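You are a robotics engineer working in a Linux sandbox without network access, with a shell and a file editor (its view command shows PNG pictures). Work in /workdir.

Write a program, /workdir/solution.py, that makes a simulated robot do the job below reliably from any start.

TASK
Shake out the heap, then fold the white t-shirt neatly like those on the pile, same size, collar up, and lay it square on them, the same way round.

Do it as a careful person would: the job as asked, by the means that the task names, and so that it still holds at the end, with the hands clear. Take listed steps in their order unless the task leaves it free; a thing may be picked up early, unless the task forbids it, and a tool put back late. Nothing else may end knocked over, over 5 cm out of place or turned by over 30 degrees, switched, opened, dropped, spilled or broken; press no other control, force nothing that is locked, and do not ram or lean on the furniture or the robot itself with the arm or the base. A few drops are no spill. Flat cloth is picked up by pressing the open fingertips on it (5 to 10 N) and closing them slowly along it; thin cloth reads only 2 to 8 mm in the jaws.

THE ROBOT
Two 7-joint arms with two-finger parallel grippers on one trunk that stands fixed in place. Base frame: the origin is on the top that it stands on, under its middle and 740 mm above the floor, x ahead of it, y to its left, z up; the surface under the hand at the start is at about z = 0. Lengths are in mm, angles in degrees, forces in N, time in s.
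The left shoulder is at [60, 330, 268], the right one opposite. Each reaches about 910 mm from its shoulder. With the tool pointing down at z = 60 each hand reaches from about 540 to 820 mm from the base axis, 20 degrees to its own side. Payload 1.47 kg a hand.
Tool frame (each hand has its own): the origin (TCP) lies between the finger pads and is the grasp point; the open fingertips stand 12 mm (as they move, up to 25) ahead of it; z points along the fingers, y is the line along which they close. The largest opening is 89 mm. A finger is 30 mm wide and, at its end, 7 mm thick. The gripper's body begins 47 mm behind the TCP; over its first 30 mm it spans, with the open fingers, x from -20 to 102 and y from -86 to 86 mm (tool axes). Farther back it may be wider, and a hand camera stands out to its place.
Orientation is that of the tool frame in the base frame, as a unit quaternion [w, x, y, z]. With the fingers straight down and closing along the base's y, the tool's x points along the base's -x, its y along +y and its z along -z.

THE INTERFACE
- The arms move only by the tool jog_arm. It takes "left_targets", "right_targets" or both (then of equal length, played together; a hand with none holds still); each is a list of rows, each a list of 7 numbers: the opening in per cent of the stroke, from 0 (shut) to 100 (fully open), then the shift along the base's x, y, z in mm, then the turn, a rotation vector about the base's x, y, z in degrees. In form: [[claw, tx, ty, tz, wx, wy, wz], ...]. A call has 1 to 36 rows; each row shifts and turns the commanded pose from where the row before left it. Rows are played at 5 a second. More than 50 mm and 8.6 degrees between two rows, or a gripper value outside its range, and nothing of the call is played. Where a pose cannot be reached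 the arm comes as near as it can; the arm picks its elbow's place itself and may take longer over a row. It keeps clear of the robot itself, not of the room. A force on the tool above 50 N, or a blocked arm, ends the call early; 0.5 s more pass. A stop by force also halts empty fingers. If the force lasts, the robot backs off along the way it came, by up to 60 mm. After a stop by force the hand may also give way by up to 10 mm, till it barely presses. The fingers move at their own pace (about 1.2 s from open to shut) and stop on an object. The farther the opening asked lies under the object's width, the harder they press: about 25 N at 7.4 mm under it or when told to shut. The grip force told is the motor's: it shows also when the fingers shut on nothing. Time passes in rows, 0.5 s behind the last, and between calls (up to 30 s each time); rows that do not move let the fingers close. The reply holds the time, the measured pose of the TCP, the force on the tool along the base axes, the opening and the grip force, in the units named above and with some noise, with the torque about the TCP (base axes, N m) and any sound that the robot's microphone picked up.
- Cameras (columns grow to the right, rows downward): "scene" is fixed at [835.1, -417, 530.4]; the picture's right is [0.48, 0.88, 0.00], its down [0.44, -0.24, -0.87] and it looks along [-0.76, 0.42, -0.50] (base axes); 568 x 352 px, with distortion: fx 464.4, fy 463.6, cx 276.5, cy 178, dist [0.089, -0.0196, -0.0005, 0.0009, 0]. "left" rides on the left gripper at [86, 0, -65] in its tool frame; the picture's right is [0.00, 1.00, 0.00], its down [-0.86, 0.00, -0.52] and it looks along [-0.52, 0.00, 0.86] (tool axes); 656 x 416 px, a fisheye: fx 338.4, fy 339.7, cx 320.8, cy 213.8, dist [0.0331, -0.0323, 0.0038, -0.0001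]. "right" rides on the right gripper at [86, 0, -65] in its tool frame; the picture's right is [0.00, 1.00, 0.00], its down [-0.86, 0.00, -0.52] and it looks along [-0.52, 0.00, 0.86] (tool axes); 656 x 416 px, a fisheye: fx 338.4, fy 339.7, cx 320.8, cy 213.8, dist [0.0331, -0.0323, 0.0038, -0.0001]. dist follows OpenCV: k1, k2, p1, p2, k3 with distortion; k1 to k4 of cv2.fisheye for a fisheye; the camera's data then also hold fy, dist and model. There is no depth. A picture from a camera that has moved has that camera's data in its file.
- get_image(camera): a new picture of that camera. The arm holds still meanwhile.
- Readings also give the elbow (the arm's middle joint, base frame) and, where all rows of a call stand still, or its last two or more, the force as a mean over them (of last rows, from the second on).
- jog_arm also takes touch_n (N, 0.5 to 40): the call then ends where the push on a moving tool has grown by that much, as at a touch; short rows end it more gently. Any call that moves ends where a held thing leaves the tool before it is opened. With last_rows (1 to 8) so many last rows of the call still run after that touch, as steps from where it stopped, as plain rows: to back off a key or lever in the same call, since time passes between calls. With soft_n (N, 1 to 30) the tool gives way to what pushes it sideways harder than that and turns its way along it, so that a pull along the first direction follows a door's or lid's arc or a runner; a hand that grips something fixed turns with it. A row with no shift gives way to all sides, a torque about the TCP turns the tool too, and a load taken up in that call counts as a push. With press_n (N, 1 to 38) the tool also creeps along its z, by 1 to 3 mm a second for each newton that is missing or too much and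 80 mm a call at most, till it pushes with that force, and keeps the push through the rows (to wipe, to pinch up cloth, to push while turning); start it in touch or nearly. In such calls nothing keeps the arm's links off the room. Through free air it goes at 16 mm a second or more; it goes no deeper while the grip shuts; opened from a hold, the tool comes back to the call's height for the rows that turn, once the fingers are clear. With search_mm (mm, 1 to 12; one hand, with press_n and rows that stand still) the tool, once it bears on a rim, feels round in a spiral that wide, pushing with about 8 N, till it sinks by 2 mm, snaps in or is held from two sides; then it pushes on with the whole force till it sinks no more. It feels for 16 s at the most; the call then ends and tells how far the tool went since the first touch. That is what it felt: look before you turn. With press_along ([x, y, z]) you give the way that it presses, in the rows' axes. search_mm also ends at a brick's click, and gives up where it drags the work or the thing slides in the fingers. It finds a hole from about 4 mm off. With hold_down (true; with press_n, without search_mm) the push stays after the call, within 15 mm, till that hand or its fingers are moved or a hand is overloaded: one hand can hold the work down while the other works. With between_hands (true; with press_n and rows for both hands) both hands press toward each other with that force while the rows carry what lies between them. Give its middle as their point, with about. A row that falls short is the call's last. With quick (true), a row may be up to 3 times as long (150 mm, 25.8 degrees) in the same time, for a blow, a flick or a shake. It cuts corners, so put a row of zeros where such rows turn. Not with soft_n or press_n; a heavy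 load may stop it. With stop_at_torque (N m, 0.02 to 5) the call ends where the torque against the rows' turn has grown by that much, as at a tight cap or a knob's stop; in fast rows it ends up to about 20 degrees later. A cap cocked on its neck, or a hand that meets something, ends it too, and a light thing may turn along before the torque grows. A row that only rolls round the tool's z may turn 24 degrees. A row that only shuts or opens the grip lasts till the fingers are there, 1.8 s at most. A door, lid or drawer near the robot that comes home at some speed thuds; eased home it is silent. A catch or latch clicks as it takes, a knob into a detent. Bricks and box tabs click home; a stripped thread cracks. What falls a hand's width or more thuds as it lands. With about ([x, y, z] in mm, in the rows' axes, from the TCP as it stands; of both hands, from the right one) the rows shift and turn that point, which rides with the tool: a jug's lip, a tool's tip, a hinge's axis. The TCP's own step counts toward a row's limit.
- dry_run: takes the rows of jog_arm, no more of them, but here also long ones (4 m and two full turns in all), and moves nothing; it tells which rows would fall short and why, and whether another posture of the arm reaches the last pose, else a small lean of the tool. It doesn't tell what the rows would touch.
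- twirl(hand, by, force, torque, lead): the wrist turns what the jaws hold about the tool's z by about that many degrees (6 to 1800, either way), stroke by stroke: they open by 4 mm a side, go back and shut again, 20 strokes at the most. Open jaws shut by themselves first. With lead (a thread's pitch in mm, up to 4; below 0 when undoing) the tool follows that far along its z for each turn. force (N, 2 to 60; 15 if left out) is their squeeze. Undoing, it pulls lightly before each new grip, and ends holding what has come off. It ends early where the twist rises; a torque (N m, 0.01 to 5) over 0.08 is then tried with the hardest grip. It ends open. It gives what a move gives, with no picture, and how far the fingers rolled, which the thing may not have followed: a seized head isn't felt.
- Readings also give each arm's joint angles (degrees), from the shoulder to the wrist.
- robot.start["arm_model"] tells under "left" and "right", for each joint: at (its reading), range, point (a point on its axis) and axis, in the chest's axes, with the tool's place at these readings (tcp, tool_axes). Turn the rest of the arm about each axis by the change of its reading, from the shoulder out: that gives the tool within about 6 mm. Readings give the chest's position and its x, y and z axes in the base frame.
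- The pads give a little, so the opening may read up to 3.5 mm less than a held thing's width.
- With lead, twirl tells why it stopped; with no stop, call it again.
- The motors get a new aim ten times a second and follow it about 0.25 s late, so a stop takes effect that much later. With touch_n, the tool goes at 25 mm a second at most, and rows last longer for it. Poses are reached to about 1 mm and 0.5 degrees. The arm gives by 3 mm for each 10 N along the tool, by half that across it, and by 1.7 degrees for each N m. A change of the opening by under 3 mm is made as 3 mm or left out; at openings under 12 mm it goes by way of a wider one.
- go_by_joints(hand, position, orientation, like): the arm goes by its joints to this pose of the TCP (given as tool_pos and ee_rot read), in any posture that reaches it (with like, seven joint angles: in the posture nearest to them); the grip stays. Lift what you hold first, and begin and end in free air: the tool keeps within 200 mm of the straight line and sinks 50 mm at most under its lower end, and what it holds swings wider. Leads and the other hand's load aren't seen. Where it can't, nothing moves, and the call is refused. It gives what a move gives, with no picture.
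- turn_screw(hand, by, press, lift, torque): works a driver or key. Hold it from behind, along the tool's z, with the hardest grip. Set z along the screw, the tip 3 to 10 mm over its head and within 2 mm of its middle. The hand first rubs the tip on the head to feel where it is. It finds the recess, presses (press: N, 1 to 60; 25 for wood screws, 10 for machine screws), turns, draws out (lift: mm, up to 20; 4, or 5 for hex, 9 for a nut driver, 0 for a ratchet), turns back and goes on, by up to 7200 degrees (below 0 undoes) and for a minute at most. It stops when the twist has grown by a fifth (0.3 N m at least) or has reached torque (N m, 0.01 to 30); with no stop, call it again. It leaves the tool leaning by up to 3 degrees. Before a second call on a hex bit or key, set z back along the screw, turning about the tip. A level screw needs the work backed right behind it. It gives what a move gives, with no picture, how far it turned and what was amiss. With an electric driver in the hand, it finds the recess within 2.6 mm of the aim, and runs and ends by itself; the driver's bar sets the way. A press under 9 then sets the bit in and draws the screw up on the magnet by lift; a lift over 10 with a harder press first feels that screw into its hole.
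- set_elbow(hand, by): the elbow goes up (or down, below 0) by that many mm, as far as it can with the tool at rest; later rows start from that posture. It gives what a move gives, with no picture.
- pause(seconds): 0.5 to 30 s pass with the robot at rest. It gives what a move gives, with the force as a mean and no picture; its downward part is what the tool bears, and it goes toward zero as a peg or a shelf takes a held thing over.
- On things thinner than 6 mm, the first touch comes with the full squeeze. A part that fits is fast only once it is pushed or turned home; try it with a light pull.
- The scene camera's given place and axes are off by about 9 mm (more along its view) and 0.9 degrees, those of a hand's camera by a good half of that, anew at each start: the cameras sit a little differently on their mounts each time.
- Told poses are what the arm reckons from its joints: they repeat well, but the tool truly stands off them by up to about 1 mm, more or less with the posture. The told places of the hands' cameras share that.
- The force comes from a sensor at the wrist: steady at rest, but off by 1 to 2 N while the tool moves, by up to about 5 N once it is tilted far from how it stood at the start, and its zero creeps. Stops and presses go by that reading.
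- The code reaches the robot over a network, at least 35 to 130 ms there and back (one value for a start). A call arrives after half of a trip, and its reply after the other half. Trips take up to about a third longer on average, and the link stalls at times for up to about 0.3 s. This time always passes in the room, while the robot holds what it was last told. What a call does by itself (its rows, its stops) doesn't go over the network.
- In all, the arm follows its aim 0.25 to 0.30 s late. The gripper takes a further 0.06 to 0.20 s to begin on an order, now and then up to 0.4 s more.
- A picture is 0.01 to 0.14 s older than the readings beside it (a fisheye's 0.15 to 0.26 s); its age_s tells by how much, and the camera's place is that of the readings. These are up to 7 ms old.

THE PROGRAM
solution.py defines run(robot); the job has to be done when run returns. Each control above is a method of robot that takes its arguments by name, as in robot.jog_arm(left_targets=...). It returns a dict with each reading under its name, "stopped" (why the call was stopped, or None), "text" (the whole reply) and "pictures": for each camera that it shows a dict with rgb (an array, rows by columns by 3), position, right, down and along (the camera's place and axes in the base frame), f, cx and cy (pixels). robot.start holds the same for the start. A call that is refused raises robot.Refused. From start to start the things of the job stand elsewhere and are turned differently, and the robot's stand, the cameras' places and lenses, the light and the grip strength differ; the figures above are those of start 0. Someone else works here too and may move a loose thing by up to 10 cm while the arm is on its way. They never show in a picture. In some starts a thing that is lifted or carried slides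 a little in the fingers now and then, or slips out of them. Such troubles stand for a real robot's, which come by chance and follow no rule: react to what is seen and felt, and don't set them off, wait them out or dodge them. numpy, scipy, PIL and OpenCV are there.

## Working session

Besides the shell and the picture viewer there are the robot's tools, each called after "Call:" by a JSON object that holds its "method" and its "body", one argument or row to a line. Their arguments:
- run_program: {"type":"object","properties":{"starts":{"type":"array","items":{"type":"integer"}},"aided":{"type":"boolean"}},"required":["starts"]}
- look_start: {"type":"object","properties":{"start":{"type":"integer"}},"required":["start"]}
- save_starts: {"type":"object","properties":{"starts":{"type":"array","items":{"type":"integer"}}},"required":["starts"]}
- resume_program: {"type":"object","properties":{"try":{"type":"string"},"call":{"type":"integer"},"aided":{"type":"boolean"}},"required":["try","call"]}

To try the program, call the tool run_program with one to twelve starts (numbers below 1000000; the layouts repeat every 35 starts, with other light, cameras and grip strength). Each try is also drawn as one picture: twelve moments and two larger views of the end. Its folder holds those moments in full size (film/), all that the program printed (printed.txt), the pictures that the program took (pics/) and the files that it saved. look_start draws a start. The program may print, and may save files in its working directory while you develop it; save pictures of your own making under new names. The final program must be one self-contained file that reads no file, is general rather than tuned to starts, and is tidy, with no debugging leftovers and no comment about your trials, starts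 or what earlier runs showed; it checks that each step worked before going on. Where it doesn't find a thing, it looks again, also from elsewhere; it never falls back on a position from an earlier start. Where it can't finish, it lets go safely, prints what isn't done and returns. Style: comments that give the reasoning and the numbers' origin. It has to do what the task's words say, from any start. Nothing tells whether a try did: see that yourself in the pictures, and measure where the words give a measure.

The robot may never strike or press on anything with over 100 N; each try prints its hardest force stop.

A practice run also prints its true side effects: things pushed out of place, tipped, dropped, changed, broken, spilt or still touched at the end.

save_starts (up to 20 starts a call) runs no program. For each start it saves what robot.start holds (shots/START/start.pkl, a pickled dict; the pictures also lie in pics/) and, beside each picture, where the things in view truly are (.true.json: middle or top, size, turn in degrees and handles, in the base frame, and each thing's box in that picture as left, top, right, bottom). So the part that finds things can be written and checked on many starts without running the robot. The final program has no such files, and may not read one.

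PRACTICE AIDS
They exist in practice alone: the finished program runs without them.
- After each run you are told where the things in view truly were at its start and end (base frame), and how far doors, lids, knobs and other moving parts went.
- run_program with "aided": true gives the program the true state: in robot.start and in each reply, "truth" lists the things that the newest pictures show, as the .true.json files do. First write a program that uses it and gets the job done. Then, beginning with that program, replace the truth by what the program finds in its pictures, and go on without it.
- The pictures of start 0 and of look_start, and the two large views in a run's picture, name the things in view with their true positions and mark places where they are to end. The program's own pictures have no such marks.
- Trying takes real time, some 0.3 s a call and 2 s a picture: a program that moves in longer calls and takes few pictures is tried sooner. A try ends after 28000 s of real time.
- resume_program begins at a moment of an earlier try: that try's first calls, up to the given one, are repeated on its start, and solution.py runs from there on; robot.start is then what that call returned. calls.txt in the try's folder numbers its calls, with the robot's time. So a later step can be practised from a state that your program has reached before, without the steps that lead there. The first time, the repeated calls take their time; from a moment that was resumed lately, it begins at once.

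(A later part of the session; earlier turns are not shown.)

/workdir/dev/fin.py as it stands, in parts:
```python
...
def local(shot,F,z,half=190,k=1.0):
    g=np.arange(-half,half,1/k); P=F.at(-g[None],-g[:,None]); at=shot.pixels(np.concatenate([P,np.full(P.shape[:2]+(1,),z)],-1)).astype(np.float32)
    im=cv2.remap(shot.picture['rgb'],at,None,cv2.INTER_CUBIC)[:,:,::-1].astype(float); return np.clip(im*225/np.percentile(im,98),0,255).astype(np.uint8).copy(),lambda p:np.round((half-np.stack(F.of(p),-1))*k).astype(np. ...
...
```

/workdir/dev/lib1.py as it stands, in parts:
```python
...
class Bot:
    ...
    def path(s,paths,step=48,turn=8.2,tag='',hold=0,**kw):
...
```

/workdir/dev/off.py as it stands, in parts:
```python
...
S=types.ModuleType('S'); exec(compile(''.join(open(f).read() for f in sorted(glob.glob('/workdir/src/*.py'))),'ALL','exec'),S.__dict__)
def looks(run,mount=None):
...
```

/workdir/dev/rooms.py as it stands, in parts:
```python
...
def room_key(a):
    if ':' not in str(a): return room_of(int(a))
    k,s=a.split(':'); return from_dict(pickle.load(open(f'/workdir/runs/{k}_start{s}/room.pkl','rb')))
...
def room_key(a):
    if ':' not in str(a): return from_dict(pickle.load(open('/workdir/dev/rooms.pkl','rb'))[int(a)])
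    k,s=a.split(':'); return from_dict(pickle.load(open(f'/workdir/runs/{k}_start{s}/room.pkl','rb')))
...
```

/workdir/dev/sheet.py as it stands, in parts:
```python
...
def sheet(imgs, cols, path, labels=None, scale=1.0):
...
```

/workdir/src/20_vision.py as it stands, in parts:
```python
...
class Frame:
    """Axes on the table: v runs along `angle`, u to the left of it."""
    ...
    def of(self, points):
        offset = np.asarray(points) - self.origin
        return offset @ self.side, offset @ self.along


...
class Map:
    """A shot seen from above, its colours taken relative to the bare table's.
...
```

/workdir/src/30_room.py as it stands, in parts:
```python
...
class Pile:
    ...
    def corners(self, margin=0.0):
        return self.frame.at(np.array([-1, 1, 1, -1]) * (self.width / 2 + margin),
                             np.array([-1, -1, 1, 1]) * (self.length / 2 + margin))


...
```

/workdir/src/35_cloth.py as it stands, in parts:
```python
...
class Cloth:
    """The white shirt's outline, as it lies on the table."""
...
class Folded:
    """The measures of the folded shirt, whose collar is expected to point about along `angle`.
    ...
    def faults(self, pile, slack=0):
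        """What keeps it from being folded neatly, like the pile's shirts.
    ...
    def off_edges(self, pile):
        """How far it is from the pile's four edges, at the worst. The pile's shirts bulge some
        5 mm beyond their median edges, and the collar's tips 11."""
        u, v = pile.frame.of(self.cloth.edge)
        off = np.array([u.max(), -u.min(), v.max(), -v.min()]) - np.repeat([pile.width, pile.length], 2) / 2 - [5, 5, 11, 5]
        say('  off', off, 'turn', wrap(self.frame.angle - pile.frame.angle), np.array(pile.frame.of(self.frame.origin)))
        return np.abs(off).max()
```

```bash
cd /workdir; for s in 117 123 125 129 131 132 134 135 137; do d=$(ls -d runs/066_*$s); echo "== $s"; grep -E "^(  folded|  p67|  off|strip|stack|one flap|TROUBLE|  under|pile was)|Missed|Trouble:" $d/log.txt | cut -c1-200; done
```

```text
== 117
one flap: stray 6.0 neck -0.93 other side [169,176]
strip [192,197,199,201,199,199,199,201,204] neck -3.35 len 485.11
  folded [384,214] 79.78 203.0 245.0 ends [124,133] ink 0  widths [203,204,206,206,202,198,199,188,194]
  folded [378,147] 261.12 208.0 243.0 ends [129,122] ink 369 [7,-51] widths [203,197,201,208,208,212,209,214,209]
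  p67 209.0 244.8 box 219.96 253.74 out [3,8,7,2] fill 0.91 rough 24.99
stack 7.16 7.16
  under 0
  folded [444,-360] 187.62 217.0 231.0 ends [128,119] ink 396 [6,-52] widths [213,213,217,221,219,215,215,209,217]
  p67 217.8 238.0 box 235.17 252.1 out [2,15,10,4] fill 0.86 rough 13.98
  off [2,19,-13,27] turn 6.53 [-6,-18]
TROUBLE Traceback (most recent call last):
<run_path>.Trouble: its width is off, something sticks out, it does not lie square on the pile
one flap: stray 5.0 neck 13.99 other side [166,169]
strip [182,186,187,182,178,179,174,176,176] neck 2.04 len 476.51
  folded [379,217] 84.12 180.0 242.0 ends [120,126] ink 0  widths [180,178,178,180,180,182,182,176,180]
  folded [374,154] 265.75 183.0 237.0 ends [123,124] ink 357 [2,-41] widths [176,176,173,180,183,185,187,194,192]
  p67 185.8 241.6 box 195.77 244.25 out [7,3,1,1] fill 0.91 rough 25.18
stack 0.6 0.6
  under 0
  folded [433,-367] 180.99 193.0 224.0 ends [114,123] ink 391 [0,-26] widths [185,183,185,189,193,197,197,199,198]
  p67 196.0 231.8 box 201.87 242.44 out [2,4,9,1] fill 0.9 rough 7.82
  off [-3,-2,-2,8] turn 0.32 [0,-7]
== 123
one flap: stray 3.0 neck 5.25 other side [158,168]
strip [193,197,201,199,199,199,199,199,199] neck 4.59 len 489.11
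strip [189,204,207,205,203,203,203,201,197] neck 5.16 len 479.35
  folded [341,165] 92.27 209.0 222.0 ends [130,123] ink 0  widths [207,211,209,209,211,209,203,201,193]
  folded [335,182] 270.94 207.0 234.0 ends [107,113] ink 339 [0,-31] widths [203,203,201,205,210,211,213,208,190]
  p67 208.0 235.8 box 212.43 244.36 out [3,2,7,2] fill 0.92 rough 18.33
stack -1.47 -1.47
  under 0
  folded [364,-494] 163.2 216.0 232.0 ends [111,115] ink 381 [-1,-28] widths [210,216,217,218,216,217,211,206,190]
  p67 216.0 233.0 box 218.96 249.29 out [1,2,12,4] fill 0.9 rough 13.42
  off [13,-4,7,0] turn -1.37 [8,2]
== 125
one flap: stray 14.0 neck -1.7 other side [157,171]
strip [200,199,200,202,202,200,198,198,204] neck -15.02 len 487.02
strip [200,201,205,207,201,201,197,194,202] neck -13.63 len 477.79
  folded [346,128] 99.22 206.0 226.0 ends [140,129] ink 0  widths [206,204,204,206,205,208,206,178,193]
  folded [324,216] 276.11 217.0 238.0 ends [121,126] ink 357 [11,-42] widths [200,201,202,206,218,220,225,222,208]
  p67 218.8 241.0 box 226.06 249.08 out [4,3,7,2] fill 0.89 rough 26.6
stack 1.59 1.59
  under 0
  folded [449,-459] 178.68 229.0 230.0 ends [122,123] ink 452 [8,-43] widths [217,219,223,229,235,235,229,221,213]
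  p67 231.0 236.0 box 234.86 247.9 out [3,1,11,1] fill 0.9 rough 15.38
  off [19,4,-5,12] turn -0.54 [7,-12]
TROUBLE Traceback (most recent call last):
<run_path>.Trouble: its width is off
one flap: stray 16.0 neck -11.19 other side [167,185]
strip [192,198,198,204,203,201,196,196,196] neck -23.18 len 488.08
TROUBLE  run
<run_path>.Trouble: the sides are not folded in evenly
one flap: stray 6.0 neck 15.18 other side [168,172]
strip [185,188,192,192,193,191,190,186,189] neck 10.57 len 485.79
  folded [400,-174] -78.0 199.0 244.0 ends [120,125] ink 0  widths [193,196,200,200,199,198,199,196,194]
  folded [378,-116] 103.69 202.0 228.0 ends [109,118] ink 383 [3,-29] widths [191,193,190,196,202,206,211,210,180]
  p67 205.6 234.8 box 212.35 242.95 out [4,3,6,2] fill 0.89 rough 16.18
stack -0.15 -0.15
  under 0
  folded [419,-456] 178.61 209.0 222.0 ends [106,114] ink 434 [2,-25] widths [197,203,208,207,209,211,209,210,200]
  p67 209.0 227.8 box 215.31 237.22 out [1,5,8,1] fill 0.91 rough 15.52
  off [4,1,20,-21] turn -0.3 [4,18]
  under 0
  folded [424,-453] 178.05 212.0 220.0 ends [112,121] ink 432 [2,-19] widths [203,211,211,214,215,217,211,204,193]
  p67 212.8 223.8 box 216.35 237.18 out [1,3,8,6] fill 0.91 rough 14.42
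  off [3,2,12,-15] turn -0.86 [1,14]
== 129
one flap: stray 7.0 neck -6.34 other side [163,171]
strip [191,196,201,202,205,205,205,209,209] neck -7.06 len 485.42
  folded [429,131] 69.67 212.0 228.0 ends [129,118] ink 0  widths [210,211,211,213,214,216,207,202,203]
  folded [470,221] 257.3 214.0 232.0 ends [111,104] ink 352 [11,-31] widths [207,210,210,214,217,217,212,206,187]
  p67 214.0 232.0 box 218.0 237.95 out [2,2,3,3] fill 0.92 rough 24.88
stack 0.51 0.51
  under 0
  folded [473,-444] 185.47 224.0 234.0 ends [115,100] ink 380 [8,-28] widths [224,226,224,226,224,218,212,208,189]
  p67 224.0 236.0 box 228.3 249.58 out [1,3,12,2] fill 0.89 rough 18.24
  off [7,13,17,-6] turn 0.62 [-2,10]
== 131
one flap: stray 6.0 neck 10.1 other side [178,174]
strip [196,196,195,196,200,201,197,194,196] neck 3.33 len 486.81
strip [198,194,198,200,202,202,197,196,196] neck 3.28 len 481.68
strip [200,198,200,200,202,202,198,196,196] neck 2.74 len 481.76
  folded [387,-120] -95.2 200.0 247.0 ends [125,123] ink 0  widths [200,199,198,196,200,199,200,194,192]
  folded [387,-54] 83.4 202.0 234.0 ends [124,113] ink 328 [-2,-30] widths [196,196,198,200,202,203,208,207,178]
  p67 202.8 235.8 box 213.5 251.38 out [3,8,14,1] fill 0.87 rough 12.68
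stack 3.78 3.78
  folded [397,-39] 86.53 203.0 225.0 ends [118,115] ink 327 [-2,-24] widths [197,198,197,200,203,208,213,216,207]
  p67 208.0 227.0 box 220.99 242.58 out [3,10,14,2] fill 0.86 rough 16.15
stack 4.23 4.23
  under 0
  folded [441,-367] 183.2 212.0 223.0 ends [116,119] ink 387 [-7,-27] widths [201,209,211,212,213,213,212,215,208]
  p67 214.0 229.8 box 223.24 242.17 out [3,6,9,4] fill 0.88 rough 11.36
  off [-4,22,8,1] turn 3.72 [-9,3]
  under 0
  folded [432,-372] 182.64 217.0 227.0 ends [116,113] ink 378 [-7,-25] widths [206,215,217,219,219,217,217,219,205]
  p67 221.8 230.0 box 227.64 248.43 out [2,3,12,7] fill 0.86 rough 11.93
  off [4,20,15,-9] turn 3.15 [-4,11]
== 132
TROUBLE  line 1898, in fold_side
<run_path>.Trouble: no clear way for the arms
one flap: stray 5.0 neck 0.97 other side [166,168]
strip [187,188,191,188,188,184,185,183,187] neck -4.01 len 488.83
  folded [485,166] 54.46 196.0 234.0 ends [132,131] ink 0  widths [188,195,195,197,197,198,198,183,191]
  folded [493,185] 232.13 208.0 239.0 ends [124,125] ink 312 [-4,-47] widths [186,189,195,203,206,213,213,214,202]
  p67 209.8 243.0 box 216.98 248.39 out [2,5,3,2] fill 0.9 rough 27.3
stack None -34.65
  folded [486,182] 236.28 205.0 233.0 ends [112,130] ink 316 [-5,-42] widths [188,190,199,203,205,208,209,211,202]
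  p67 207.0 234.0 box 211.9 248.03 out [2,3,14,0] fill 0.9 rough 30.47
stack None -40.57
  folded [244,81] 315.46 215.0 239.0 ends [116,118] ink 356 [-8,-56] widths [197,209,213,215,215,216,217,211,205]
  p67 216.0 241.8 box 216.77 243.9 out [0,1,1,1] fill 0.95 rough 27.82
stack -7.4 -7.4
  under 124
  folded [311,478] -51.86 188.0 210.0 ends [98,125] ink 0  widths [109,148,165,177,188,201,215,210,147]
TROUBLE Traceback (most recent call last):
<run_path>.Trouble: the front of the shirt is not on top
one flap: stray 7.0 neck -2.57 other side [166,170]
strip [189,192,200,201,200,204,205,208,211] neck 3.45 len 477.41
  folded [241,8] -160.72 210.0 232.0 ends [138,136] ink 0  widths [206,204,209,209,211,210,209,200,199]
  folded [296,22] 15.93 219.0 230.0 ends [118,132] ink 329 [2,-40] widths [209,219,219,222,223,220,217,215,207]
  p67 220.0 235.6 box 223.89 257.73 out [1,2,15,7] fill 0.88 rough 22.23
stack -8.73 -8.73
  folded [308,21] 15.86 215.0 227.0 ends [107,132] ink 318 [2,-33] widths [204,216,215,217,219,217,214,213,210]
  p67 216.0 230.8 box 223.62 254.6 out [5,2,18,5] fill 0.86 rough 19.44
stack -6.19 -6.19
  under 96
  folded [314,472] -50.23 220.0 219.0 ends [107,132] ink 389 [1,-26] widths [214,221,220,220,220,218,212,208,202]
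  p67 220.0 228.4 box 223.07 252.32 out [2,2,18,6] fill 0.86 rough 15.1
  off [11,5,-10,13] turn -3.79 [1,-19]
== 134
TROUBLE ~~~^^^^^^^^^^^^^
one flap: stray 6.0 neck 2.59 other side [170,166]
strip [201,200,199,195,192,192,189,191,189] neck -3.19 len 482.75
  folded [370,154] 98.05 197.0 233.0 ends [119,126] ink 0  widths [193,192,195,194,199,198,199,197,198]
  folded [360,157] 278.48 199.0 234.0 ends [117,118] ink 367 [-7,-27] widths [191,191,189,193,199,206,207,213,211]
  p67 206.0 234.0 box 216.0 244.55 out [4,6,9,2] fill 0.89 rough 14.95
stack 5.03 5.03
  under 0
  folded [440,-418] 185.21 205.0 225.0 ends [124,117] ink 428 [-6,-14] widths [197,198,198,198,205,209,212,210,218]
  p67 209.0 229.8 box 217.11 239.01 out [3,5,7,2] fill 0.9 rough 11.45
  off [8,0,4,-1] turn -2.08 [8,-1]
== 135
one flap: stray 3.0 neck 1.21 other side [164,168]
strip [186,193,196,198,193,190,188,185,191] neck -2.76 len 486.09
  folded [492,127] 50.2 196.0 230.0 ends [120,130] ink 0  widths [196,197,196,198,197,194,194,186,184]
  folded [506,151] 230.71 194.0 235.0 ends [116,118] ink 376 [-1,-29] widths [191,187,185,189,195,198,194,207,199]
  p67 197.8 235.0 box 209.39 242.88 out [8,3,7,1] fill 0.9 rough 21.48
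stack None -23.8
  folded [248,46] 300.96 211.0 231.0 ends [106,109] ink 374 [-7,-23] widths [195,197,203,207,213,213,211,209,200]
  p67 210.0 232.8 box 215.74 246.26 out [4,2,12,2] fill 0.89 rough 14.89
stack 2.07 2.07
  under 0
  folded [340,429] -46.06 217.0 230.0 ends [108,120] ink 422 [-6,-26] widths [199,206,215,225,222,218,214,211,207]
  p67 217.0 233.0 box 225.71 242.62 out [8,1,9,0] fill 0.9 rough 22.62
  off [10,7,16,-11] turn -1.82 [-1,13]
== 137
one flap: stray 11.0 neck 11.04 other side [171,165]
strip [192,198,203,202,201,198,197,197,190] neck 11.94 len 487.49
strip [191,200,202,203,201,201,198,199,193] neck 11.51 len 479.72
  folded [314,164] 107.83 203.0 240.0 ends [123,129] ink 0  widths [203,201,202,205,205,203,201,197,180]
  folded [305,177] 282.38 193.0 234.0 ends [118,112] ink 298 [14,-35] widths [193,196,191,193,194,194,195,202,189]
  p67 196.8 236.0 box 211.12 243.71 out [8,7,3,5] fill 0.89 rough 22.7
stack -4.72 -4.72
  under 0
  folded [349,-468] 166.17 203.0 230.0 ends [115,107] ink 374 [15,-37] widths [209,207,207,205,203,201,201,199,188]
  p67 207.0 232.8 box 214.7 240.3 out [1,7,6,1] fill 0.91 rough 19.22
  off [5,5,-8,12] turn 1.5 [2,-11]
```

View /workdir/out/a.png

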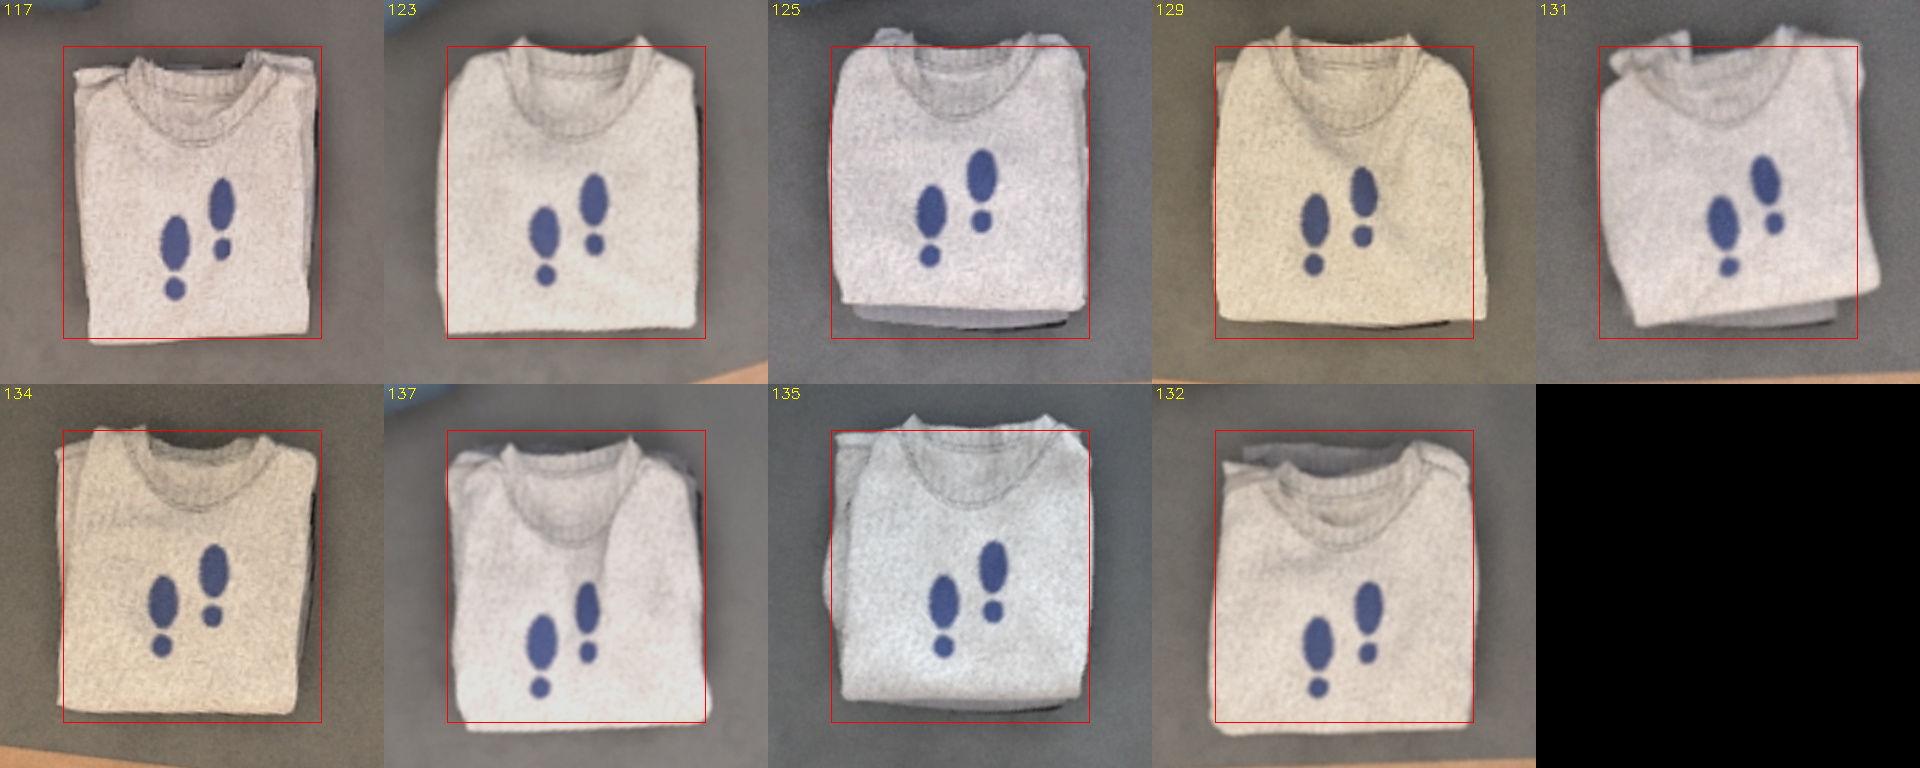

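```bash
cd /workdir; cat dev/fin2.py; cat dev/off.py; cat dev/t31.py; cat dev/rooms.py; ls runs/066_start131 runs/066_start131/pics | head -80
```

```text
# un-aided results: fin2.py 066 117:424,-369,90 ...   (grey's true middle and turn from the run's reply)
import sys; sys.path.insert(0,'/workdir/dev')
from off import *; from fin import local
ims=[]
for a in sys.argv[2:]:
    s,t=a.split(':'); x,y,yaw=map(float,t.split(',')); run=f'/workdir/runs/{sys.argv[1]}_start{s}'; F=S.Frame([x,y],yaw+90)
    if os.path.exists(run+'/looks.pkl'): shot=looks(run)[-1]['shot']
    else:
        from unl import last_shot; shot=last_shot(run)
    im,to=local(shot,F,56,160,1.2)
    cv2.polylines(im,[to(F.at(np.array([-1,1,1,-1])*107.5,np.array([-1,-1,1,1])*122))],True,(0,0,255),1); cv2.putText(im,s,(2,14),0,.5,(0,255,255),1); ims.append(im)
sheet(ims,5,'/workdir/out/a.png')
import sys,glob,pickle,json,numpy as np,cv2,types,os
sys.path.insert(0,'/workdir/dev')
from cam import load; from sheet import sheet
S=types.ModuleType('S'); exec(compile(''.join(open(f).read() for f in sorted(glob.glob('/workdir/src/*.py'))),'ALL','exec'),S.__dict__)
def looks(run,mount=None):
    L=pickle.load(open(run+'/looks.pkl','rb'))
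    fs=[f for f in sorted(glob.glob(run+'/pics/*.png')) if not os.path.basename(f).startswith('000')]
    assert len(fs)>=len(L),(len(fs),len(L))
    fs=fs[-len(L):] if len(fs)>len(L) else fs
    for l,f in zip(L,fs):
        l['file']=f
        if l['cam']!='scene':
            m=l.get('mount',np.zeros(6)) if mount is None else mount[l['cam']]
            l['shot']=S.Shot(load(f),l['poses'],l['cam'],m)
    return L
def crop(im,box):
    x0,x1,y0,y1=box; g=S.GRID[0,0]
    return im[int((x0-g[0])/2):int((x1-g[0])/2),int((y0-g[1])/2):int((y1-g[1])/2)]
def colour(shot,z=0,dim=True):
    c,seen=shot.from_above(z); im=(np.exp(c)-4).clip(0,255).astype(np.uint8)[:,:,::-1].copy()
    if dim: im[~seen]//=3
    return im
def px(p): return np.round((np.asarray(p)-S.GRID[0,0])[...,::-1]/2).astype(np.int32)
def poly(im,P,c,closed=True): cv2.polylines(im,[px(P)],closed,c,1)
def dot(im,p,c,r=3): cv2.circle(im,px(p[:2]).tolist(),r,c,-1)
def cont(im,m,c): cv2.drawContours(im,cv2.findContours(m.astype(np.uint8),cv2.RETR_LIST,cv2.CHAIN_APPROX_NONE)[0],-1,c,1)
NAMES='u1 u2 elb f1 f2 f3 wr fl g190 g140 b+ b- cam fin+ fin-'.split()
def why(tracks,room,post=None):
    out=[]; B={}
    for h in S.HANDS:
        P=tracks[h]; e,w,sp=post[h] if post else S.elbow_up(h,P); b=S.arm_balls(h,P,e,w); B[h]=b; fl,z=b[...,:2],b[...,2]
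        if len(P)<2: continue
        G={'mast':S.norm(fl)-S.MAST_RADIUS,'room':room.gap(fl,z),'pile':room.over_pile(fl,z)}
        c=np.hypot(S.norm(fl-S.SHOULDER[h][:2]),np.maximum(z-268,0))-68; c[:,:7]=np.inf; G['own']=c
        G['other']=np.hypot(S.norm(fl-S.SHOULDER[S.OTHER[h]][:2]),np.maximum(z-380,0))-np.interp(z,[100,220],[68,108])
        zz=z.copy(); zz[:,-2:]=999; G['table']=zz
        for n,g in G.items():
            g=g-S.BALL_RADII; i,k=np.unravel_index(g.argmin(),g.shape); out.append((g.min(),f'{h[0]}:{n}:{NAMES[k]}@{i}/{len(P)}'))
        i=sp.argmin(); out.append((sp[i]+7,f'{h[0]}:limit@{i}/{len(P)}{P[i].round().astype(int).tolist()}'))
    g=S.norm(B['left'][:,:,None]-B['right'][:,None])-S.BALLS_APART; i,a,b=np.unravel_index(g.argmin(),g.shape); out.append((g.min(),f'pair:{NAMES[a]}-{NAMES[b]}@{i}/{len(g)}'))
    return [f'{g:.0f} {n}' for g,n in sorted(out) if g<=5]
import sys; sys.path.insert(0,'/workdir/dev')
from off import *; from rooms import *; from fin import local; import re
ims=[]
for key in '065:92 065:45 065:37 065:68 065:38 065:44 065:98 064:42 064:49 064:51 064:54 064:58 064:63 064:66 064:71 064:41'.split():
    k,s=key.split(':'); run=f'/workdir/runs/{k}_start{s}'; L={l['n']:l for l in looks(run)}; R=room_key(key); n=0; last=None
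    for line in open(run+'/log.txt'):
        m=re.match(r'(\d+) ',line)
        if m: n=int(m[1])
        if line.startswith('  off'): last=n
    l=L[last]; out=[]; S.say=lambda *a:out.append(' '.join(str(np.round(x).astype(int).tolist()) if isinstance(x,np.ndarray) else (f'{x:.2f}' if x<1 else f'{x:.0f}') if isinstance(x,float) else str(x) for x in a))
    c=S.Cloth(S.Map(l['shot'],54,R.table),R,True); F=S.Folded(c,R.pile.frame.angle); out.clear()
    try: f=F.faults(R.pile)
    except Exception as e: f=e
    F.off_edges(R.pile); print(key,*out,f)
    im,to=local(l['shot'],R.pile.frame,54,160); cv2.polylines(im,[to(c.edge)],True,(0,255,0),1); cv2.putText(im,key,(2,14),0,.5,(0,255,255),1); ims.append(im)
sheet(ims,6,'/workdir/out/a.png')
from off import *
def from_dict(C):
    R=S.Room.__new__(S.Room); un=lambda b:np.unpackbits(np.frombuffer(b,np.uint8))[:S.MIDDLE.size].reshape(S.MIDDLE.shape)>0
    R.table=un(C['table']); R.on_table=S.depth_in(R.table); b=un(C['basket']); R.off_basket=-S.depth_in(b) if b.any() else np.full(b.shape,999.); R.walls=[(np.array(o),x) for o,x in C['walls']]; R.shunned=[]; R.places=R.stations=R.landings=None
    p=C['pile']; R.set_pile(S.Pile(S.Frame(p[0],p[1]),p[2],p[3],np.array(p[4]),p[5])); return R
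def room_of(s):
    f=sorted(glob.glob(f'/workdir/runs/*_start{s}/room.pkl'))
    if f: return from_dict(pickle.load(open(f[0],'rb')))
    L=looks(f'/workdir/runs/015_start{s}'); eye=L[-1]['cam']; first=[l for l in L if l['cam']==eye][0]['shot'].remounted(L[-1]['mount'])
    room=S.Room([L[-2]['shot'],L[-1]['shot'],first]); room.set_pile(S.find_pile(S.Map(L[-2]['shot'],40,room.table),room.table) or S.find_pile(S.Map(first,40,room.table),room.table)); return room
def room_key(a):
    if ':' not in str(a): return room_of(int(a))
    k,s=a.split(':'); return from_dict(pickle.load(open(f'/workdir/runs/{k}_start{s}/room.pkl','rb')))
def room_map(room,label=''):
    im=np.zeros(S.MIDDLE.shape+(3,),np.uint8); im[room.table]=70; im[room.free>0]=110; im[room.workable>0]=150; im[room.off_basket<0]=(200,120,0); im[room.off_pile<0]=(0,160,0)
    for o,d in room.walls: im[np.abs(S.GRID@o-d)<2]=(0,0,255)
    dot(im,room.pile.frame.at(0,100),(255,255,255),4)
    for h in S.HANDS: dot(im,S.SHOULDER[h],(255,255,255),32)
    return im
def fin_map(im,label):
    im=np.ascontiguousarray(im[60:560][::-1,::-1]); cv2.putText(im,label,(5,25),0,.9,(0,255,255),2); return cv2.resize(im,None,fx=.55,fy=.55,interpolation=cv2.INTER_AREA)
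def room_key(a):
    if ':' not in str(a): return from_dict(pickle.load(open('/workdir/dev/rooms.pkl','rb'))[int(a)])
    k,s=a.split(':'); return from_dict(pickle.load(open(f'/workdir/runs/{k}_start{s}/room.pkl','rb')))
def explain(f,room):
    g=S.LEAST_GAP; S.LEAST_GAP=-45
    try: p=f()
    finally: S.LEAST_GAP=g
    if not p: return 'none'
    T=S.tracks_through(p.over,[p.start,*p.stops]); return round(p.worth),why(T,room)
runs/066_start131:
calls.txt
film
film.png
log.txt
looks.pkl
pics
printed.txt
room.pkl
solution.py

runs/066_start131/pics:
000_left.json
000_left.png
000_right.json
000_right.png
000_scene.json
000_scene.png
004_left.json
004_left.png
005_right.json
005_right.png
009_right.json
009_right.png
011_right.json
011_right.png
014_right.json
014_right.png
016_right.json
016_right.png
018_right.json
018_right.png
021_right.json
021_right.png
022_right.json
022_right.png
046_right.json
046_right.png
070_right.json
070_right.png
091_right.json
091_right.png
111_right.json
111_right.png
135_right.json
135_right.png
156_right.json
156_right.png
170_right.json
170_right.png
188_right.json
188_right.png
189_right.json
189_right.png
203_right.json
203_right.png
217_right.json
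217_right.png
232_right.json
232_right.png
247_right.json
247_right.png
262_right.json
262_right.png
276_right.json
276_right.png
278_right.json
278_right.png
292_right.json
292_right.png
294_right.json
294_right.png
311_right.json
311_right.png
326_right.json
326_right.png
```

```bash
cd /workdir; export OMP_NUM_THREADS=1 OPENBLAS_NUM_THREADS=1; cat > dev/t35.py <<'E'
import sys; sys.path.insert(0,'/workdir/dev')
from off import *; from rooms import *; from fin import local; import re
ims=[]
for key in sys.argv[1:]:
    k,s=key.split(':'); run=f'/workdir/runs/{k}_start{s}'; L={l['n']:l for l in looks(run)}; R=room_key(key); n=0; last=[]
    for line in open(run+'/log.txt'):
        m=re.match(r'(\d+) ',line)
        if m: n=int(m[1])
        if line.startswith('  off'): last.append(n)
    for n in last[-1:]:
        l=L[n]; out=[]; S.say=lambda *a:out.append(' '.join(str(np.round(x).astype(int).tolist()) if isinstance(x,np.ndarray) else (f'{x:.2f}' if x<1 else f'{x:.0f}') if isinstance(x,float) else str(x) for x in a))
        c=S.Cloth(S.Map(l['shot'],54,R.table),R,True); F=S.Folded(c,R.pile.frame.angle); out.clear()
        try: f=F.faults(R.pile)
        except Exception as e: f=e
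        F.off_edges(R.pile); print(key,n,round(R.pile.frame.angle,1),R.pile.frame.origin.round(),*out,f)
        im,to=local(l['shot'],R.pile.frame,54,160,1.2); cv2.polylines(im,[to(c.edge)],True,(0,255,0),1); cv2.polylines(im,[to(R.pile.corners())],True,(0,0,255),1); cv2.putText(im,key,(2,14),0,.5,(0,255,255),1); ims.append(im)
sheet(ims,5,'/workdir/out/a.png')
E
python3 dev/t35.py 066:117 066:123 066:125 066:129 066:131 066:134 066:137 066:135 066:132; tail -5 runs/066_start131/printed.txt
```

```text
066:117 377 180.1 [ 425. -366.]   p67 196 232 box 202 242 out [2, 4, 9, 1] fill 0.90 rough 8   off [-3, -6, -3, 8] turn 0.90 [1, -8] []
066:123 180 163.2 [ 369. -487.]   p67 216 233 box 219 249 out [1, 2, 12, 4] fill 0.90 rough 13   off [10, -4, 8, 1] turn 0.00 [7, 3] []
066:125 462 178.1 [ 438. -454.]   p67 213 225 box 216 237 out [1, 3, 7, 6] fill 0.91 rough 14   off [2, 2, 11, -15] turn -0.04 [0, 15] []
066:129 218 183.6 [ 482. -445.]   p67 224 236 box 228 250 out [1, 3, 12, 2] fill 0.89 rough 18   off [6, 14, 15, -7] turn 2 [-1, 9] []
066:131 281 178.5 [ 443. -377.]   p67 222 230 box 228 248 out [2, 3, 12, 7] fill 0.86 rough 12   off [3, 21, 16, -8] turn 4 [-4, 12] []
066:134 265 186.3 [ 439. -408.]   p67 209 230 box 217 239 out [3, 5, 7, 2] fill 0.90 rough 11   off [10, -3, 2, -3] turn -1.08 [9, 0] []
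066:137 221 163.5 [ 338. -465.]   p67 207 233 box 215 240 out [1, 7, 6, 1] fill 0.91 rough 19   off [4, 7, -8, 12] turn 3 [1, -11] []
066:135 234 -44.9 [334. 433.]   p67 217 233 box 226 243 out [8, 1, 9, 0] fill 0.90 rough 23   off [12, 5, 9, -7] turn -1.17 [1, 7] []
066:132 461 -47.1 [329. 454.]   p67 220 228 box 223 252 out [2, 2, 18, 6] fill 0.86 rough 15   off [11, 6, -15, 19] turn -3.10 [1, -24] ['something sticks out']
The shirt lies folded on the pile.
```

View /workdir/out/a.png

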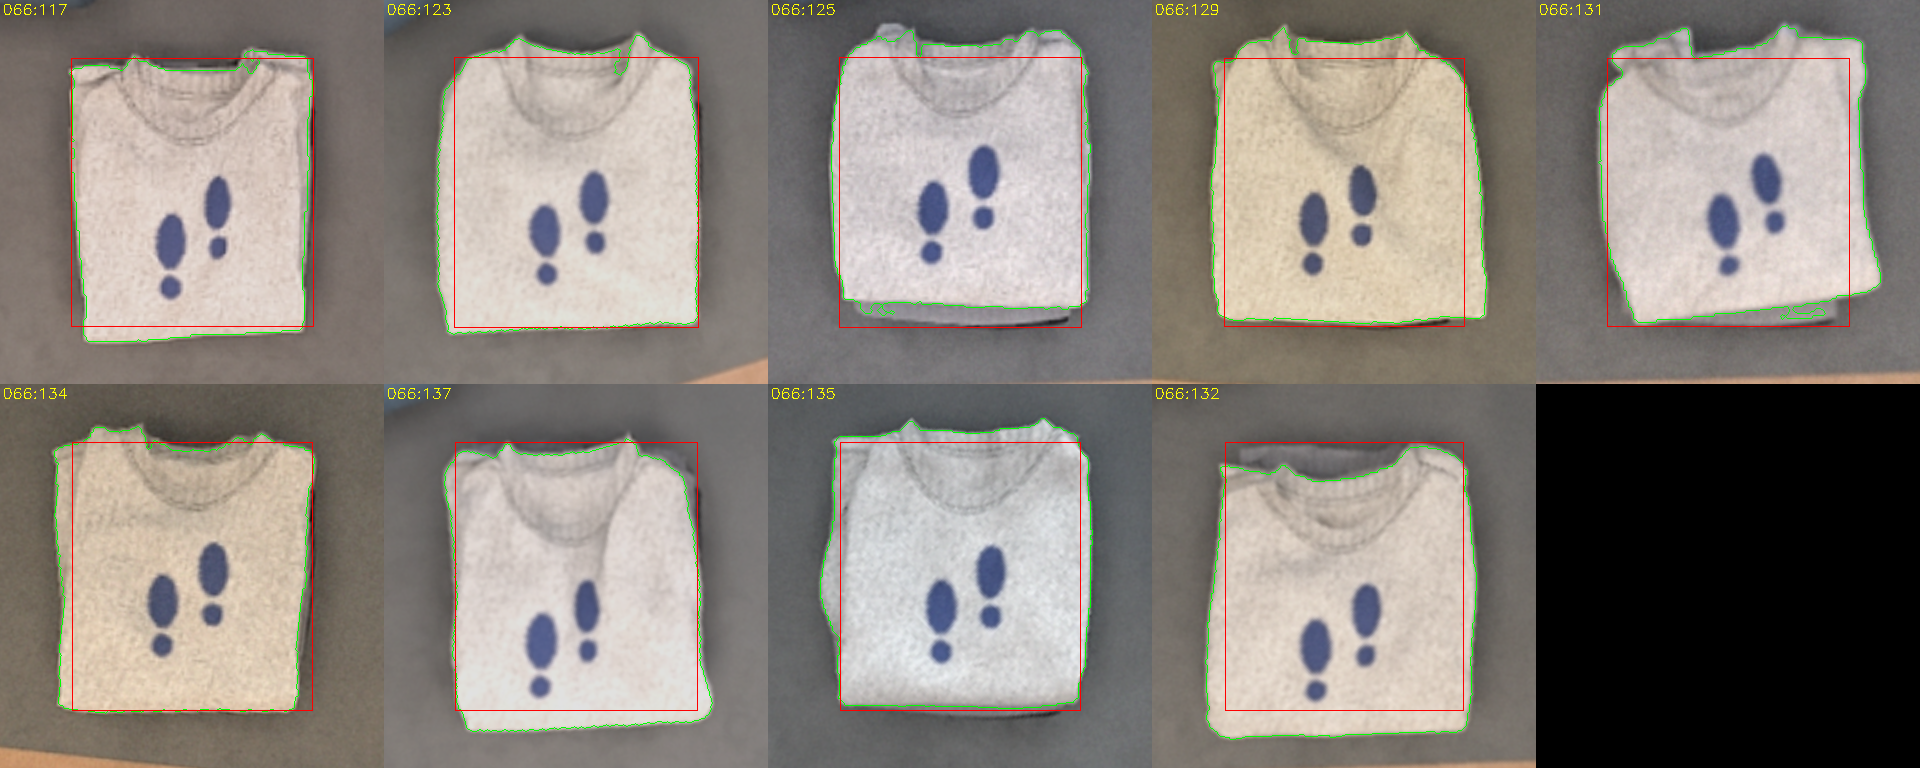

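```bash
cd /workdir; d=runs/066_start125; grep -n "" $d/log.txt | tail -48 | cut -c1-200; ls old | tail -8; ls runs | sed 's/_.*//' | sort | uniq -c | tail -14
```

```text
560:428 [5115] t=940 go_by_joints<travel L[380,330,520,180,5,0] w31.3 F[0,0,0] e0 R[300,0,630,180,28,5] w31.3 F[0,0,0] e1 
561:429 [5116] t=942 hold_eye<view L[380,330,520,180,5,0] w31.3 F[0,0,0] e0 R[300,0,630,180,28,5] w88.3 F[0,0,0] e1 
562:430 t=942 pic right
563:  folded [378,-116] 103.69 202.0 228.0 ends [109,118] ink 383 [3,-29] widths [191,193,190,196,202,206,211,210,180]
564:  p67 205.6 234.8 box 212.35 242.95 out [4,3,6,2] fill 0.89 rough 16.18
565:431 [5123] t=946 go_by_joints<travel L[380,329,520,180,5,0] w31.3 F[0,0,0] e1 R[407,-452,480,180,25,0] w88.3 F[0,0,0] e7 
566:432 t=946 pic right
567:stack -0.15 -0.15
568:  pinch -0.15 ('l', [435, -1, 48, 194, -11, -15]) ('r', [276, -49, 48, 194, 3, -12])
569:433 [5131] t=950 go_by_joints<travel L[380,330,520,180,5,0] w31.3 F[0,0,0] e0 R[262,-53,136,194,3,-12] w88.3 F[0,0,0] e3 
570:434 [5136] t=953 go_by_joints<travel L[450,4,136,194,-11,-15] w31.3 F[-1,0,-1] e3 R[262,-54,136,194,3,-12] w88.3 F[0,0,0] e4 
571:435 [5137] t=954 pinch<handle L[450,4,136,194,-11,-15] w58.0 F[-1,0,-1] e3 R[262,-54,136,194,3,-12] w58.4 F[0,0,0] e4 
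572:436 [5146] t=956 pinch<handle L[435,-3,49,194,-11,-15] w58.0 F[-1,0,0] e6 R[276,-50,47,194,3,-12] w58.4 F[0,0,0] e0 
573:437 [5161] t=958 pinch<handle L[436,-3,32,194,-11,-15] w59.1 F[-4,2,10] e7 R[276,-49,29,194,3,-12] w58.9 F[-1,0,4] e2 
574:438 [5187] t=961 pinch<handle L[436,-5,32,194,-11,-15] w10.3 F[-1,0,7] e8 R[278,-49,34,194,3,-12] w9.9 F[1,-3,11] e1 
575:439 [5228] t=965 carry<handle L[549,-171,269,235,4,-21] w9.7 F[-1,1,-1] e1 R[461,-314,269,235,9,-7] w8.5 F[0,0,0] e79 
576:440 [5243] t=967 go_by_joints<reset_elbows L[549,-171,269,235,4,-21] w9.7 F[-1,1,-1] e1 R[461,-315,269,235,9,-7] w8.5 F[0,0,0] e2 
577:441 [5276] t=971 carry<handle L[374,-365,82,268,-13,-26] w8.7 F[-1,0,1] e6 R[378,-538,82,268,-13,-4] w8.1 F[-2,1,8] e12 
578:442 [5292] t=974 let_go<handle L[373,-365,80,268,-14,-26] w30.8 F[-2,-1,2] e6 R[378,-538,85,268,-13,-4] w30.8 F[-1,0,0] e12 
579:443 [5302] t=975 let_go<handle L[329,-363,174,268,-14,-26] w30.8 F[-1,0,-1] e6 R[330,-536,173,268,-13,-5] w30.8 F[0,0,0] e31 
580:444 [5304] t=978 go_by_joints<travel L[329,-363,174,268,-14,-26] w30.8 F[-1,0,-1] e6 R[408,-452,481,180,25,0] w30.8 F[0,0,0] e7 
581:445 [5306] t=982 go_by_joints<travel L[380,330,520,180,5,0] w30.8 F[0,0,0] e1 R[408,-452,480,180,25,0] w30.8 F[0,0,0] e7 
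582:446 [5307] t=983 hold_eye<view L[380,330,520,180,5,0] w30.8 F[0,0,0] e1 R[408,-452,480,180,25,0] w88.3 F[0,0,0] e7 
583:447 t=983 pic right
584:  under 0
585:  folded [419,-456] 178.61 209.0 222.0 ends [106,114] ink 434 [2,-25] widths [197,203,208,207,209,211,209,210,200]
586:  p67 209.0 227.8 box 215.31 237.22 out [1,5,8,1] fill 0.91 rough 15.52
587:  off [4,1,20,-21] turn -0.3 [4,18]
588:  pinch -3.48 ('l', [328, -367, 88, 89, 4, -14]) ('r', [331, -540, 88, 89, 4, 0])
589:448 [5313] t=988 go_by_joints<travel L[327,-353,330,89,8,-25] w30.8 F[0,1,-1] e1 R[408,-452,480,180,25,0] w88.3 F[0,0,0] e7 
590:449 [5313] t=989 go_by_joints<travel L[328,-352,176,89,4,-14] w30.8 F[0,0,0] e2 R[408,-452,480,180,25,0] w88.3 F[0,0,0] e7 
591:450 [5315] t=991 go_by_joints<travel L[328,-352,177,89,4,-14] w30.8 F[-1,1,0] e1 R[332,-555,176,88,4,0] w88.3 F[-1,0,0] e0 
592:451 [5315] t=993 pinch<handle L[328,-352,176,89,4,-14] w57.5 F[0,1,0] e1 R[332,-555,176,88,4,0] w57.5 F[0,0,0] e0 
593:452 [5317] t=994 pinch<handle L[327,-367,87,89,4,-14] w57.5 F[-1,0,-1] e1 R[331,-540,89,88,4,0] w57.5 F[0,0,0] e1 
594:453 [5325] t=996 pinch<handle L[327,-367,69,89,4,-14] w58.0 F[-1,1,3] e1 R[331,-540,69,88,4,0] w57.5 F[-1,-1,2] e1 
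595:454 [5336] t=998 pinch<handle L[330,-369,67,89,5,-14] w58.9 F[0,2,7] e1 R[332,-542,67,89,4,0] w58.4 F[0,0,6] e1 
596:455 [5355] t=1001 pinch<handle L[330,-368,73,88,4,-15] w7.6 F[0,1,8] e1 R[335,-542,76,89,5,0] w8.1 F[3,-1,8] e1 
597:456 [5388] t=1006 carry<handle L[377,-364,80,88,-19,-30] w6.9 F[-2,0,5] e32 R[378,-538,82,88,-12,-10] w7.1 F[-2,1,9] e1 
598:457 [5405] t=1009 let_go<handle L[378,-364,83,88,-19,-30] w30.8 F[-3,0,0] e32 R[378,-538,84,88,-12,-10] w31.3 F[0,0,0] e0 
599:458 [5412] t=1011 let_go<handle L[331,-361,170,88,-19,-30] w30.8 F[-2,0,0] e37 R[332,-536,172,88,-12,-10] w31.3 F[0,0,0] e9 
600:459 [5414] t=1013 go_by_joints<travel L[380,330,520,180,5,0] w30.8 F[0,0,0] e1 R[332,-536,173,88,-12,-10] w31.3 F[0,0,0] e10 
601:460 [5415] t=1016 go_by_joints<travel L[380,330,520,180,5,0] w30.8 F[0,0,0] e0 R[408,-452,480,180,25,0] w31.3 F[0,0,0] e7 
602:461 [5416] t=1018 hold_eye<view L[380,330,520,180,5,0] w30.8 F[0,0,0] e0 R[408,-452,480,180,25,0] w88.8 F[0,0,0] e7 
603:462 t=1018 pic right
604:  under 0
605:  folded [424,-453] 178.05 212.0 220.0 ends [112,121] ink 432 [2,-19] widths [203,211,211,214,215,217,211,204,193]
606:  p67 212.8 223.8 box 216.35 237.18 out [1,3,8,6] fill 0.91 rough 14.42
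607:  off [3,2,12,-15] turn -0.86 [1,14]
src_050
src_056
src_056b
src_060
src_064
src_064b
src_065
src_066
      1 053
      1 054
      1 055
     12 056
      1 057
      1 058
      1 059
      1 060
      1 061
      1 062
      1 063
     12 064
     12 065
     10 066
```

```bash
cd /workdir; cat > dev/t36.py <<'E'
import sys,re,glob,numpy as np,pickle
sys.path.insert(0,'/workdir/dev'); from off import S
num=lambda s:np.array([float(x) for x in re.findall(r'-?\d+\.?\d*',s)])
rows=[]
for run in sorted(glob.glob('/workdir/runs/06[456]_*')):
    L=open(run+'/log.txt').read().split('\n'); pre=None; cur=None
    for i,l in enumerate(L):
        if l.startswith('  folded'):
            m=re.match(r'  folded (\S+) (\S+) (\S+) (\S+) ends (\S+) ink (\d+) (\S*)',l)
            f=dict(F=S.Frame(num(m[1]),float(m[2])),w=float(m[3]),L=float(m[4]),ends=num(m[5]),ink=num(m[7]) if m[7].startswith('[') else None)
            if cur and cur.get('end') is not None and pre and pre['ink'] is not None and f['ink'] is not None:
                onpile=any(x.startswith('  off') for x in L[i:i+3])
                rows.append((run[-12:].replace('_start',':').lstrip('s/'),pre,cur,f,onpile,[x for x in L[i:i+3] if x.startswith('  off')]))
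            pre=f; cur={}
        elif cur is not None and 'L[' in l:
            m=re.search(r'L(\[\S+\]) w(\S+) F(\S+) e\d+ R(\[\S+\]) w(\S+) F(\S+)',l); P=np.array([num(m[1]),num(m[4])]); W=np.array([float(m[2]),float(m[5])])
            if 'pinch<handle' in l:
                if W.min()>40: cur['gape']=W.mean(); cur['pin']=P
                elif W.max()<20: cur['w0']=W; cur['pin2']=P
            if 'carry<handle' in l: cur['end']=P; cur['w1']=W; cur['nc']=cur.get('nc',0)+1; cur['f']=np.array([num(m[3]),num(m[6])])
            if 'lay' in l or 'set_down' in l: cur=None; pre=None
X=[]
for key,pre,c,post,onp,off in rows:
    u,v=pre['F'].of(c['pin'][:,:2]); U,V=post['F'].of(c['end'][:,:2]); o=np.argsort(-u); O=np.argsort(-U)
    Dpre=v.mean()+pre['L']/2-c['gape']/2; Dpost=V.mean()+post['L']/2
    print(f"{key:9s} {'P' if onp else 't'} z{c['pin'][:,2].mean():.0f} L{pre['L']:.0f}>{post['L']:.0f} w{pre['w']:.0f}>{post['w']:.0f} ends{pre['ends'].mean():.0f}>{post['ends'].mean():.0f} ink{pre['ink'][1]:.0f}>{post['ink'][1]:.0f} gape{c['gape']:.0f} w0{c['w0'][o].round(1)} w1{c['w1'][o].round(1)} D{Dpre:.0f}>{Dpost:.0f} ({Dpost-Dpre:+.0f}) ctr{(V.mean()-(v.mean()-c['gape']/2)):+.0f} dv{v[o][0]-v[o][1]:+.0f}>{V[O][0]-V[O][1]:+.0f} du{u.mean():+.0f}>{U.mean():+.0f} lean{np.hypot(*c['end'][:,4:].T).round()}")
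    X.append([onp,c['pin'][:,2].mean()>55,pre['L'],pre['ends'].mean(),pre['ink'][1],c['gape'],c['w0'].mean(),c['w1'].mean(),Dpre,Dpost-Dpre,V.mean()-(v.mean()-c['gape']/2),v[o][0]-v[o][1],V[O][0]-V[O][1],post['L'],pre['w'],post['w'],u.mean(),U.mean(),c['w0'][o][0]-c['w0'][o][1],post['ends'].mean()])
np.save('/workdir/dev/carries.npy',np.array(X,float))
E
python3 dev/t36.py
```

```text
Traceback (most recent call last):
  File "/workdir/dev/t36.py", line 10, in <module>
    f=dict(F=S.Frame(num(m[1]),float(m[2])),w=float(m[3]),L=float(m[4]),ends=num(m[5]),ink=num(m[7]) if m[7].startswith('[') else None)
                         ~^^^
TypeError: 'NoneType' object is not subscriptable
```

```bash
cd /workdir; grep -h "^  folded" runs/064_*/log.txt | head -3; grep -h "^  folded" runs/065_*/log.txt | head -3; diff <(grep -A32 "^def carrying_plan" old/src_064/45_plans.py) <(grep -A32 "^def carrying_plan" src/45_plans.py); diff <(grep -A32 "^def carrying_plan" old/src_065/45_plans.py) <(grep -A32 "^def carrying_plan" src/45_plans.py)
```

```text
  folded [250,27] -156.45 206.0 246.0 ends [130,134] out 10.9 fill 0.94 ink 0  widths [199,198,201,205,206,208,207,206,207]
  folded [305,47] 24.07 210.0 219.0 ends [109,117] out 7.88 fill 0.89 ink 385 [-13,-28] widths [194,196,202,208,211,212,218,220,181]
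  folded [316,54] 21.51 204.0 214.0 ends [106,108] out 6.92 fill 0.9 ink 353 [-13,-24] widths [188,196,195,202,203,206,212,216,164]
  folded [377,156] 91.37 212.0 239.0 ends [122,141] out 20.84 fill 0.92 ink 0  widths [209,213,210,211,213,213,213,207,209]
  folded [374,177] 269.02 215.0 239.0 ends [128,119] out 8.15 fill 0.91 ink 370 [11,-41] widths [206,205,207,211,215,217,223,225,220]
  folded [395,-471] 183.7 217.0 220.0 ends [131,103] out 20.69 fill 0.89 ink 435 [9,-32] widths [210,214,214,218,219,220,217,221,222]
18c18
<     laying = [(goal.at(0, out - packet.length / 2 - 6), 1, onto + FINGER + height, span, tipped, 1)
---
>     laying = [(goal.at(0, out - packet.length / 2 - 3), 1, onto + FINGER + height, span, tipped, 1)
```

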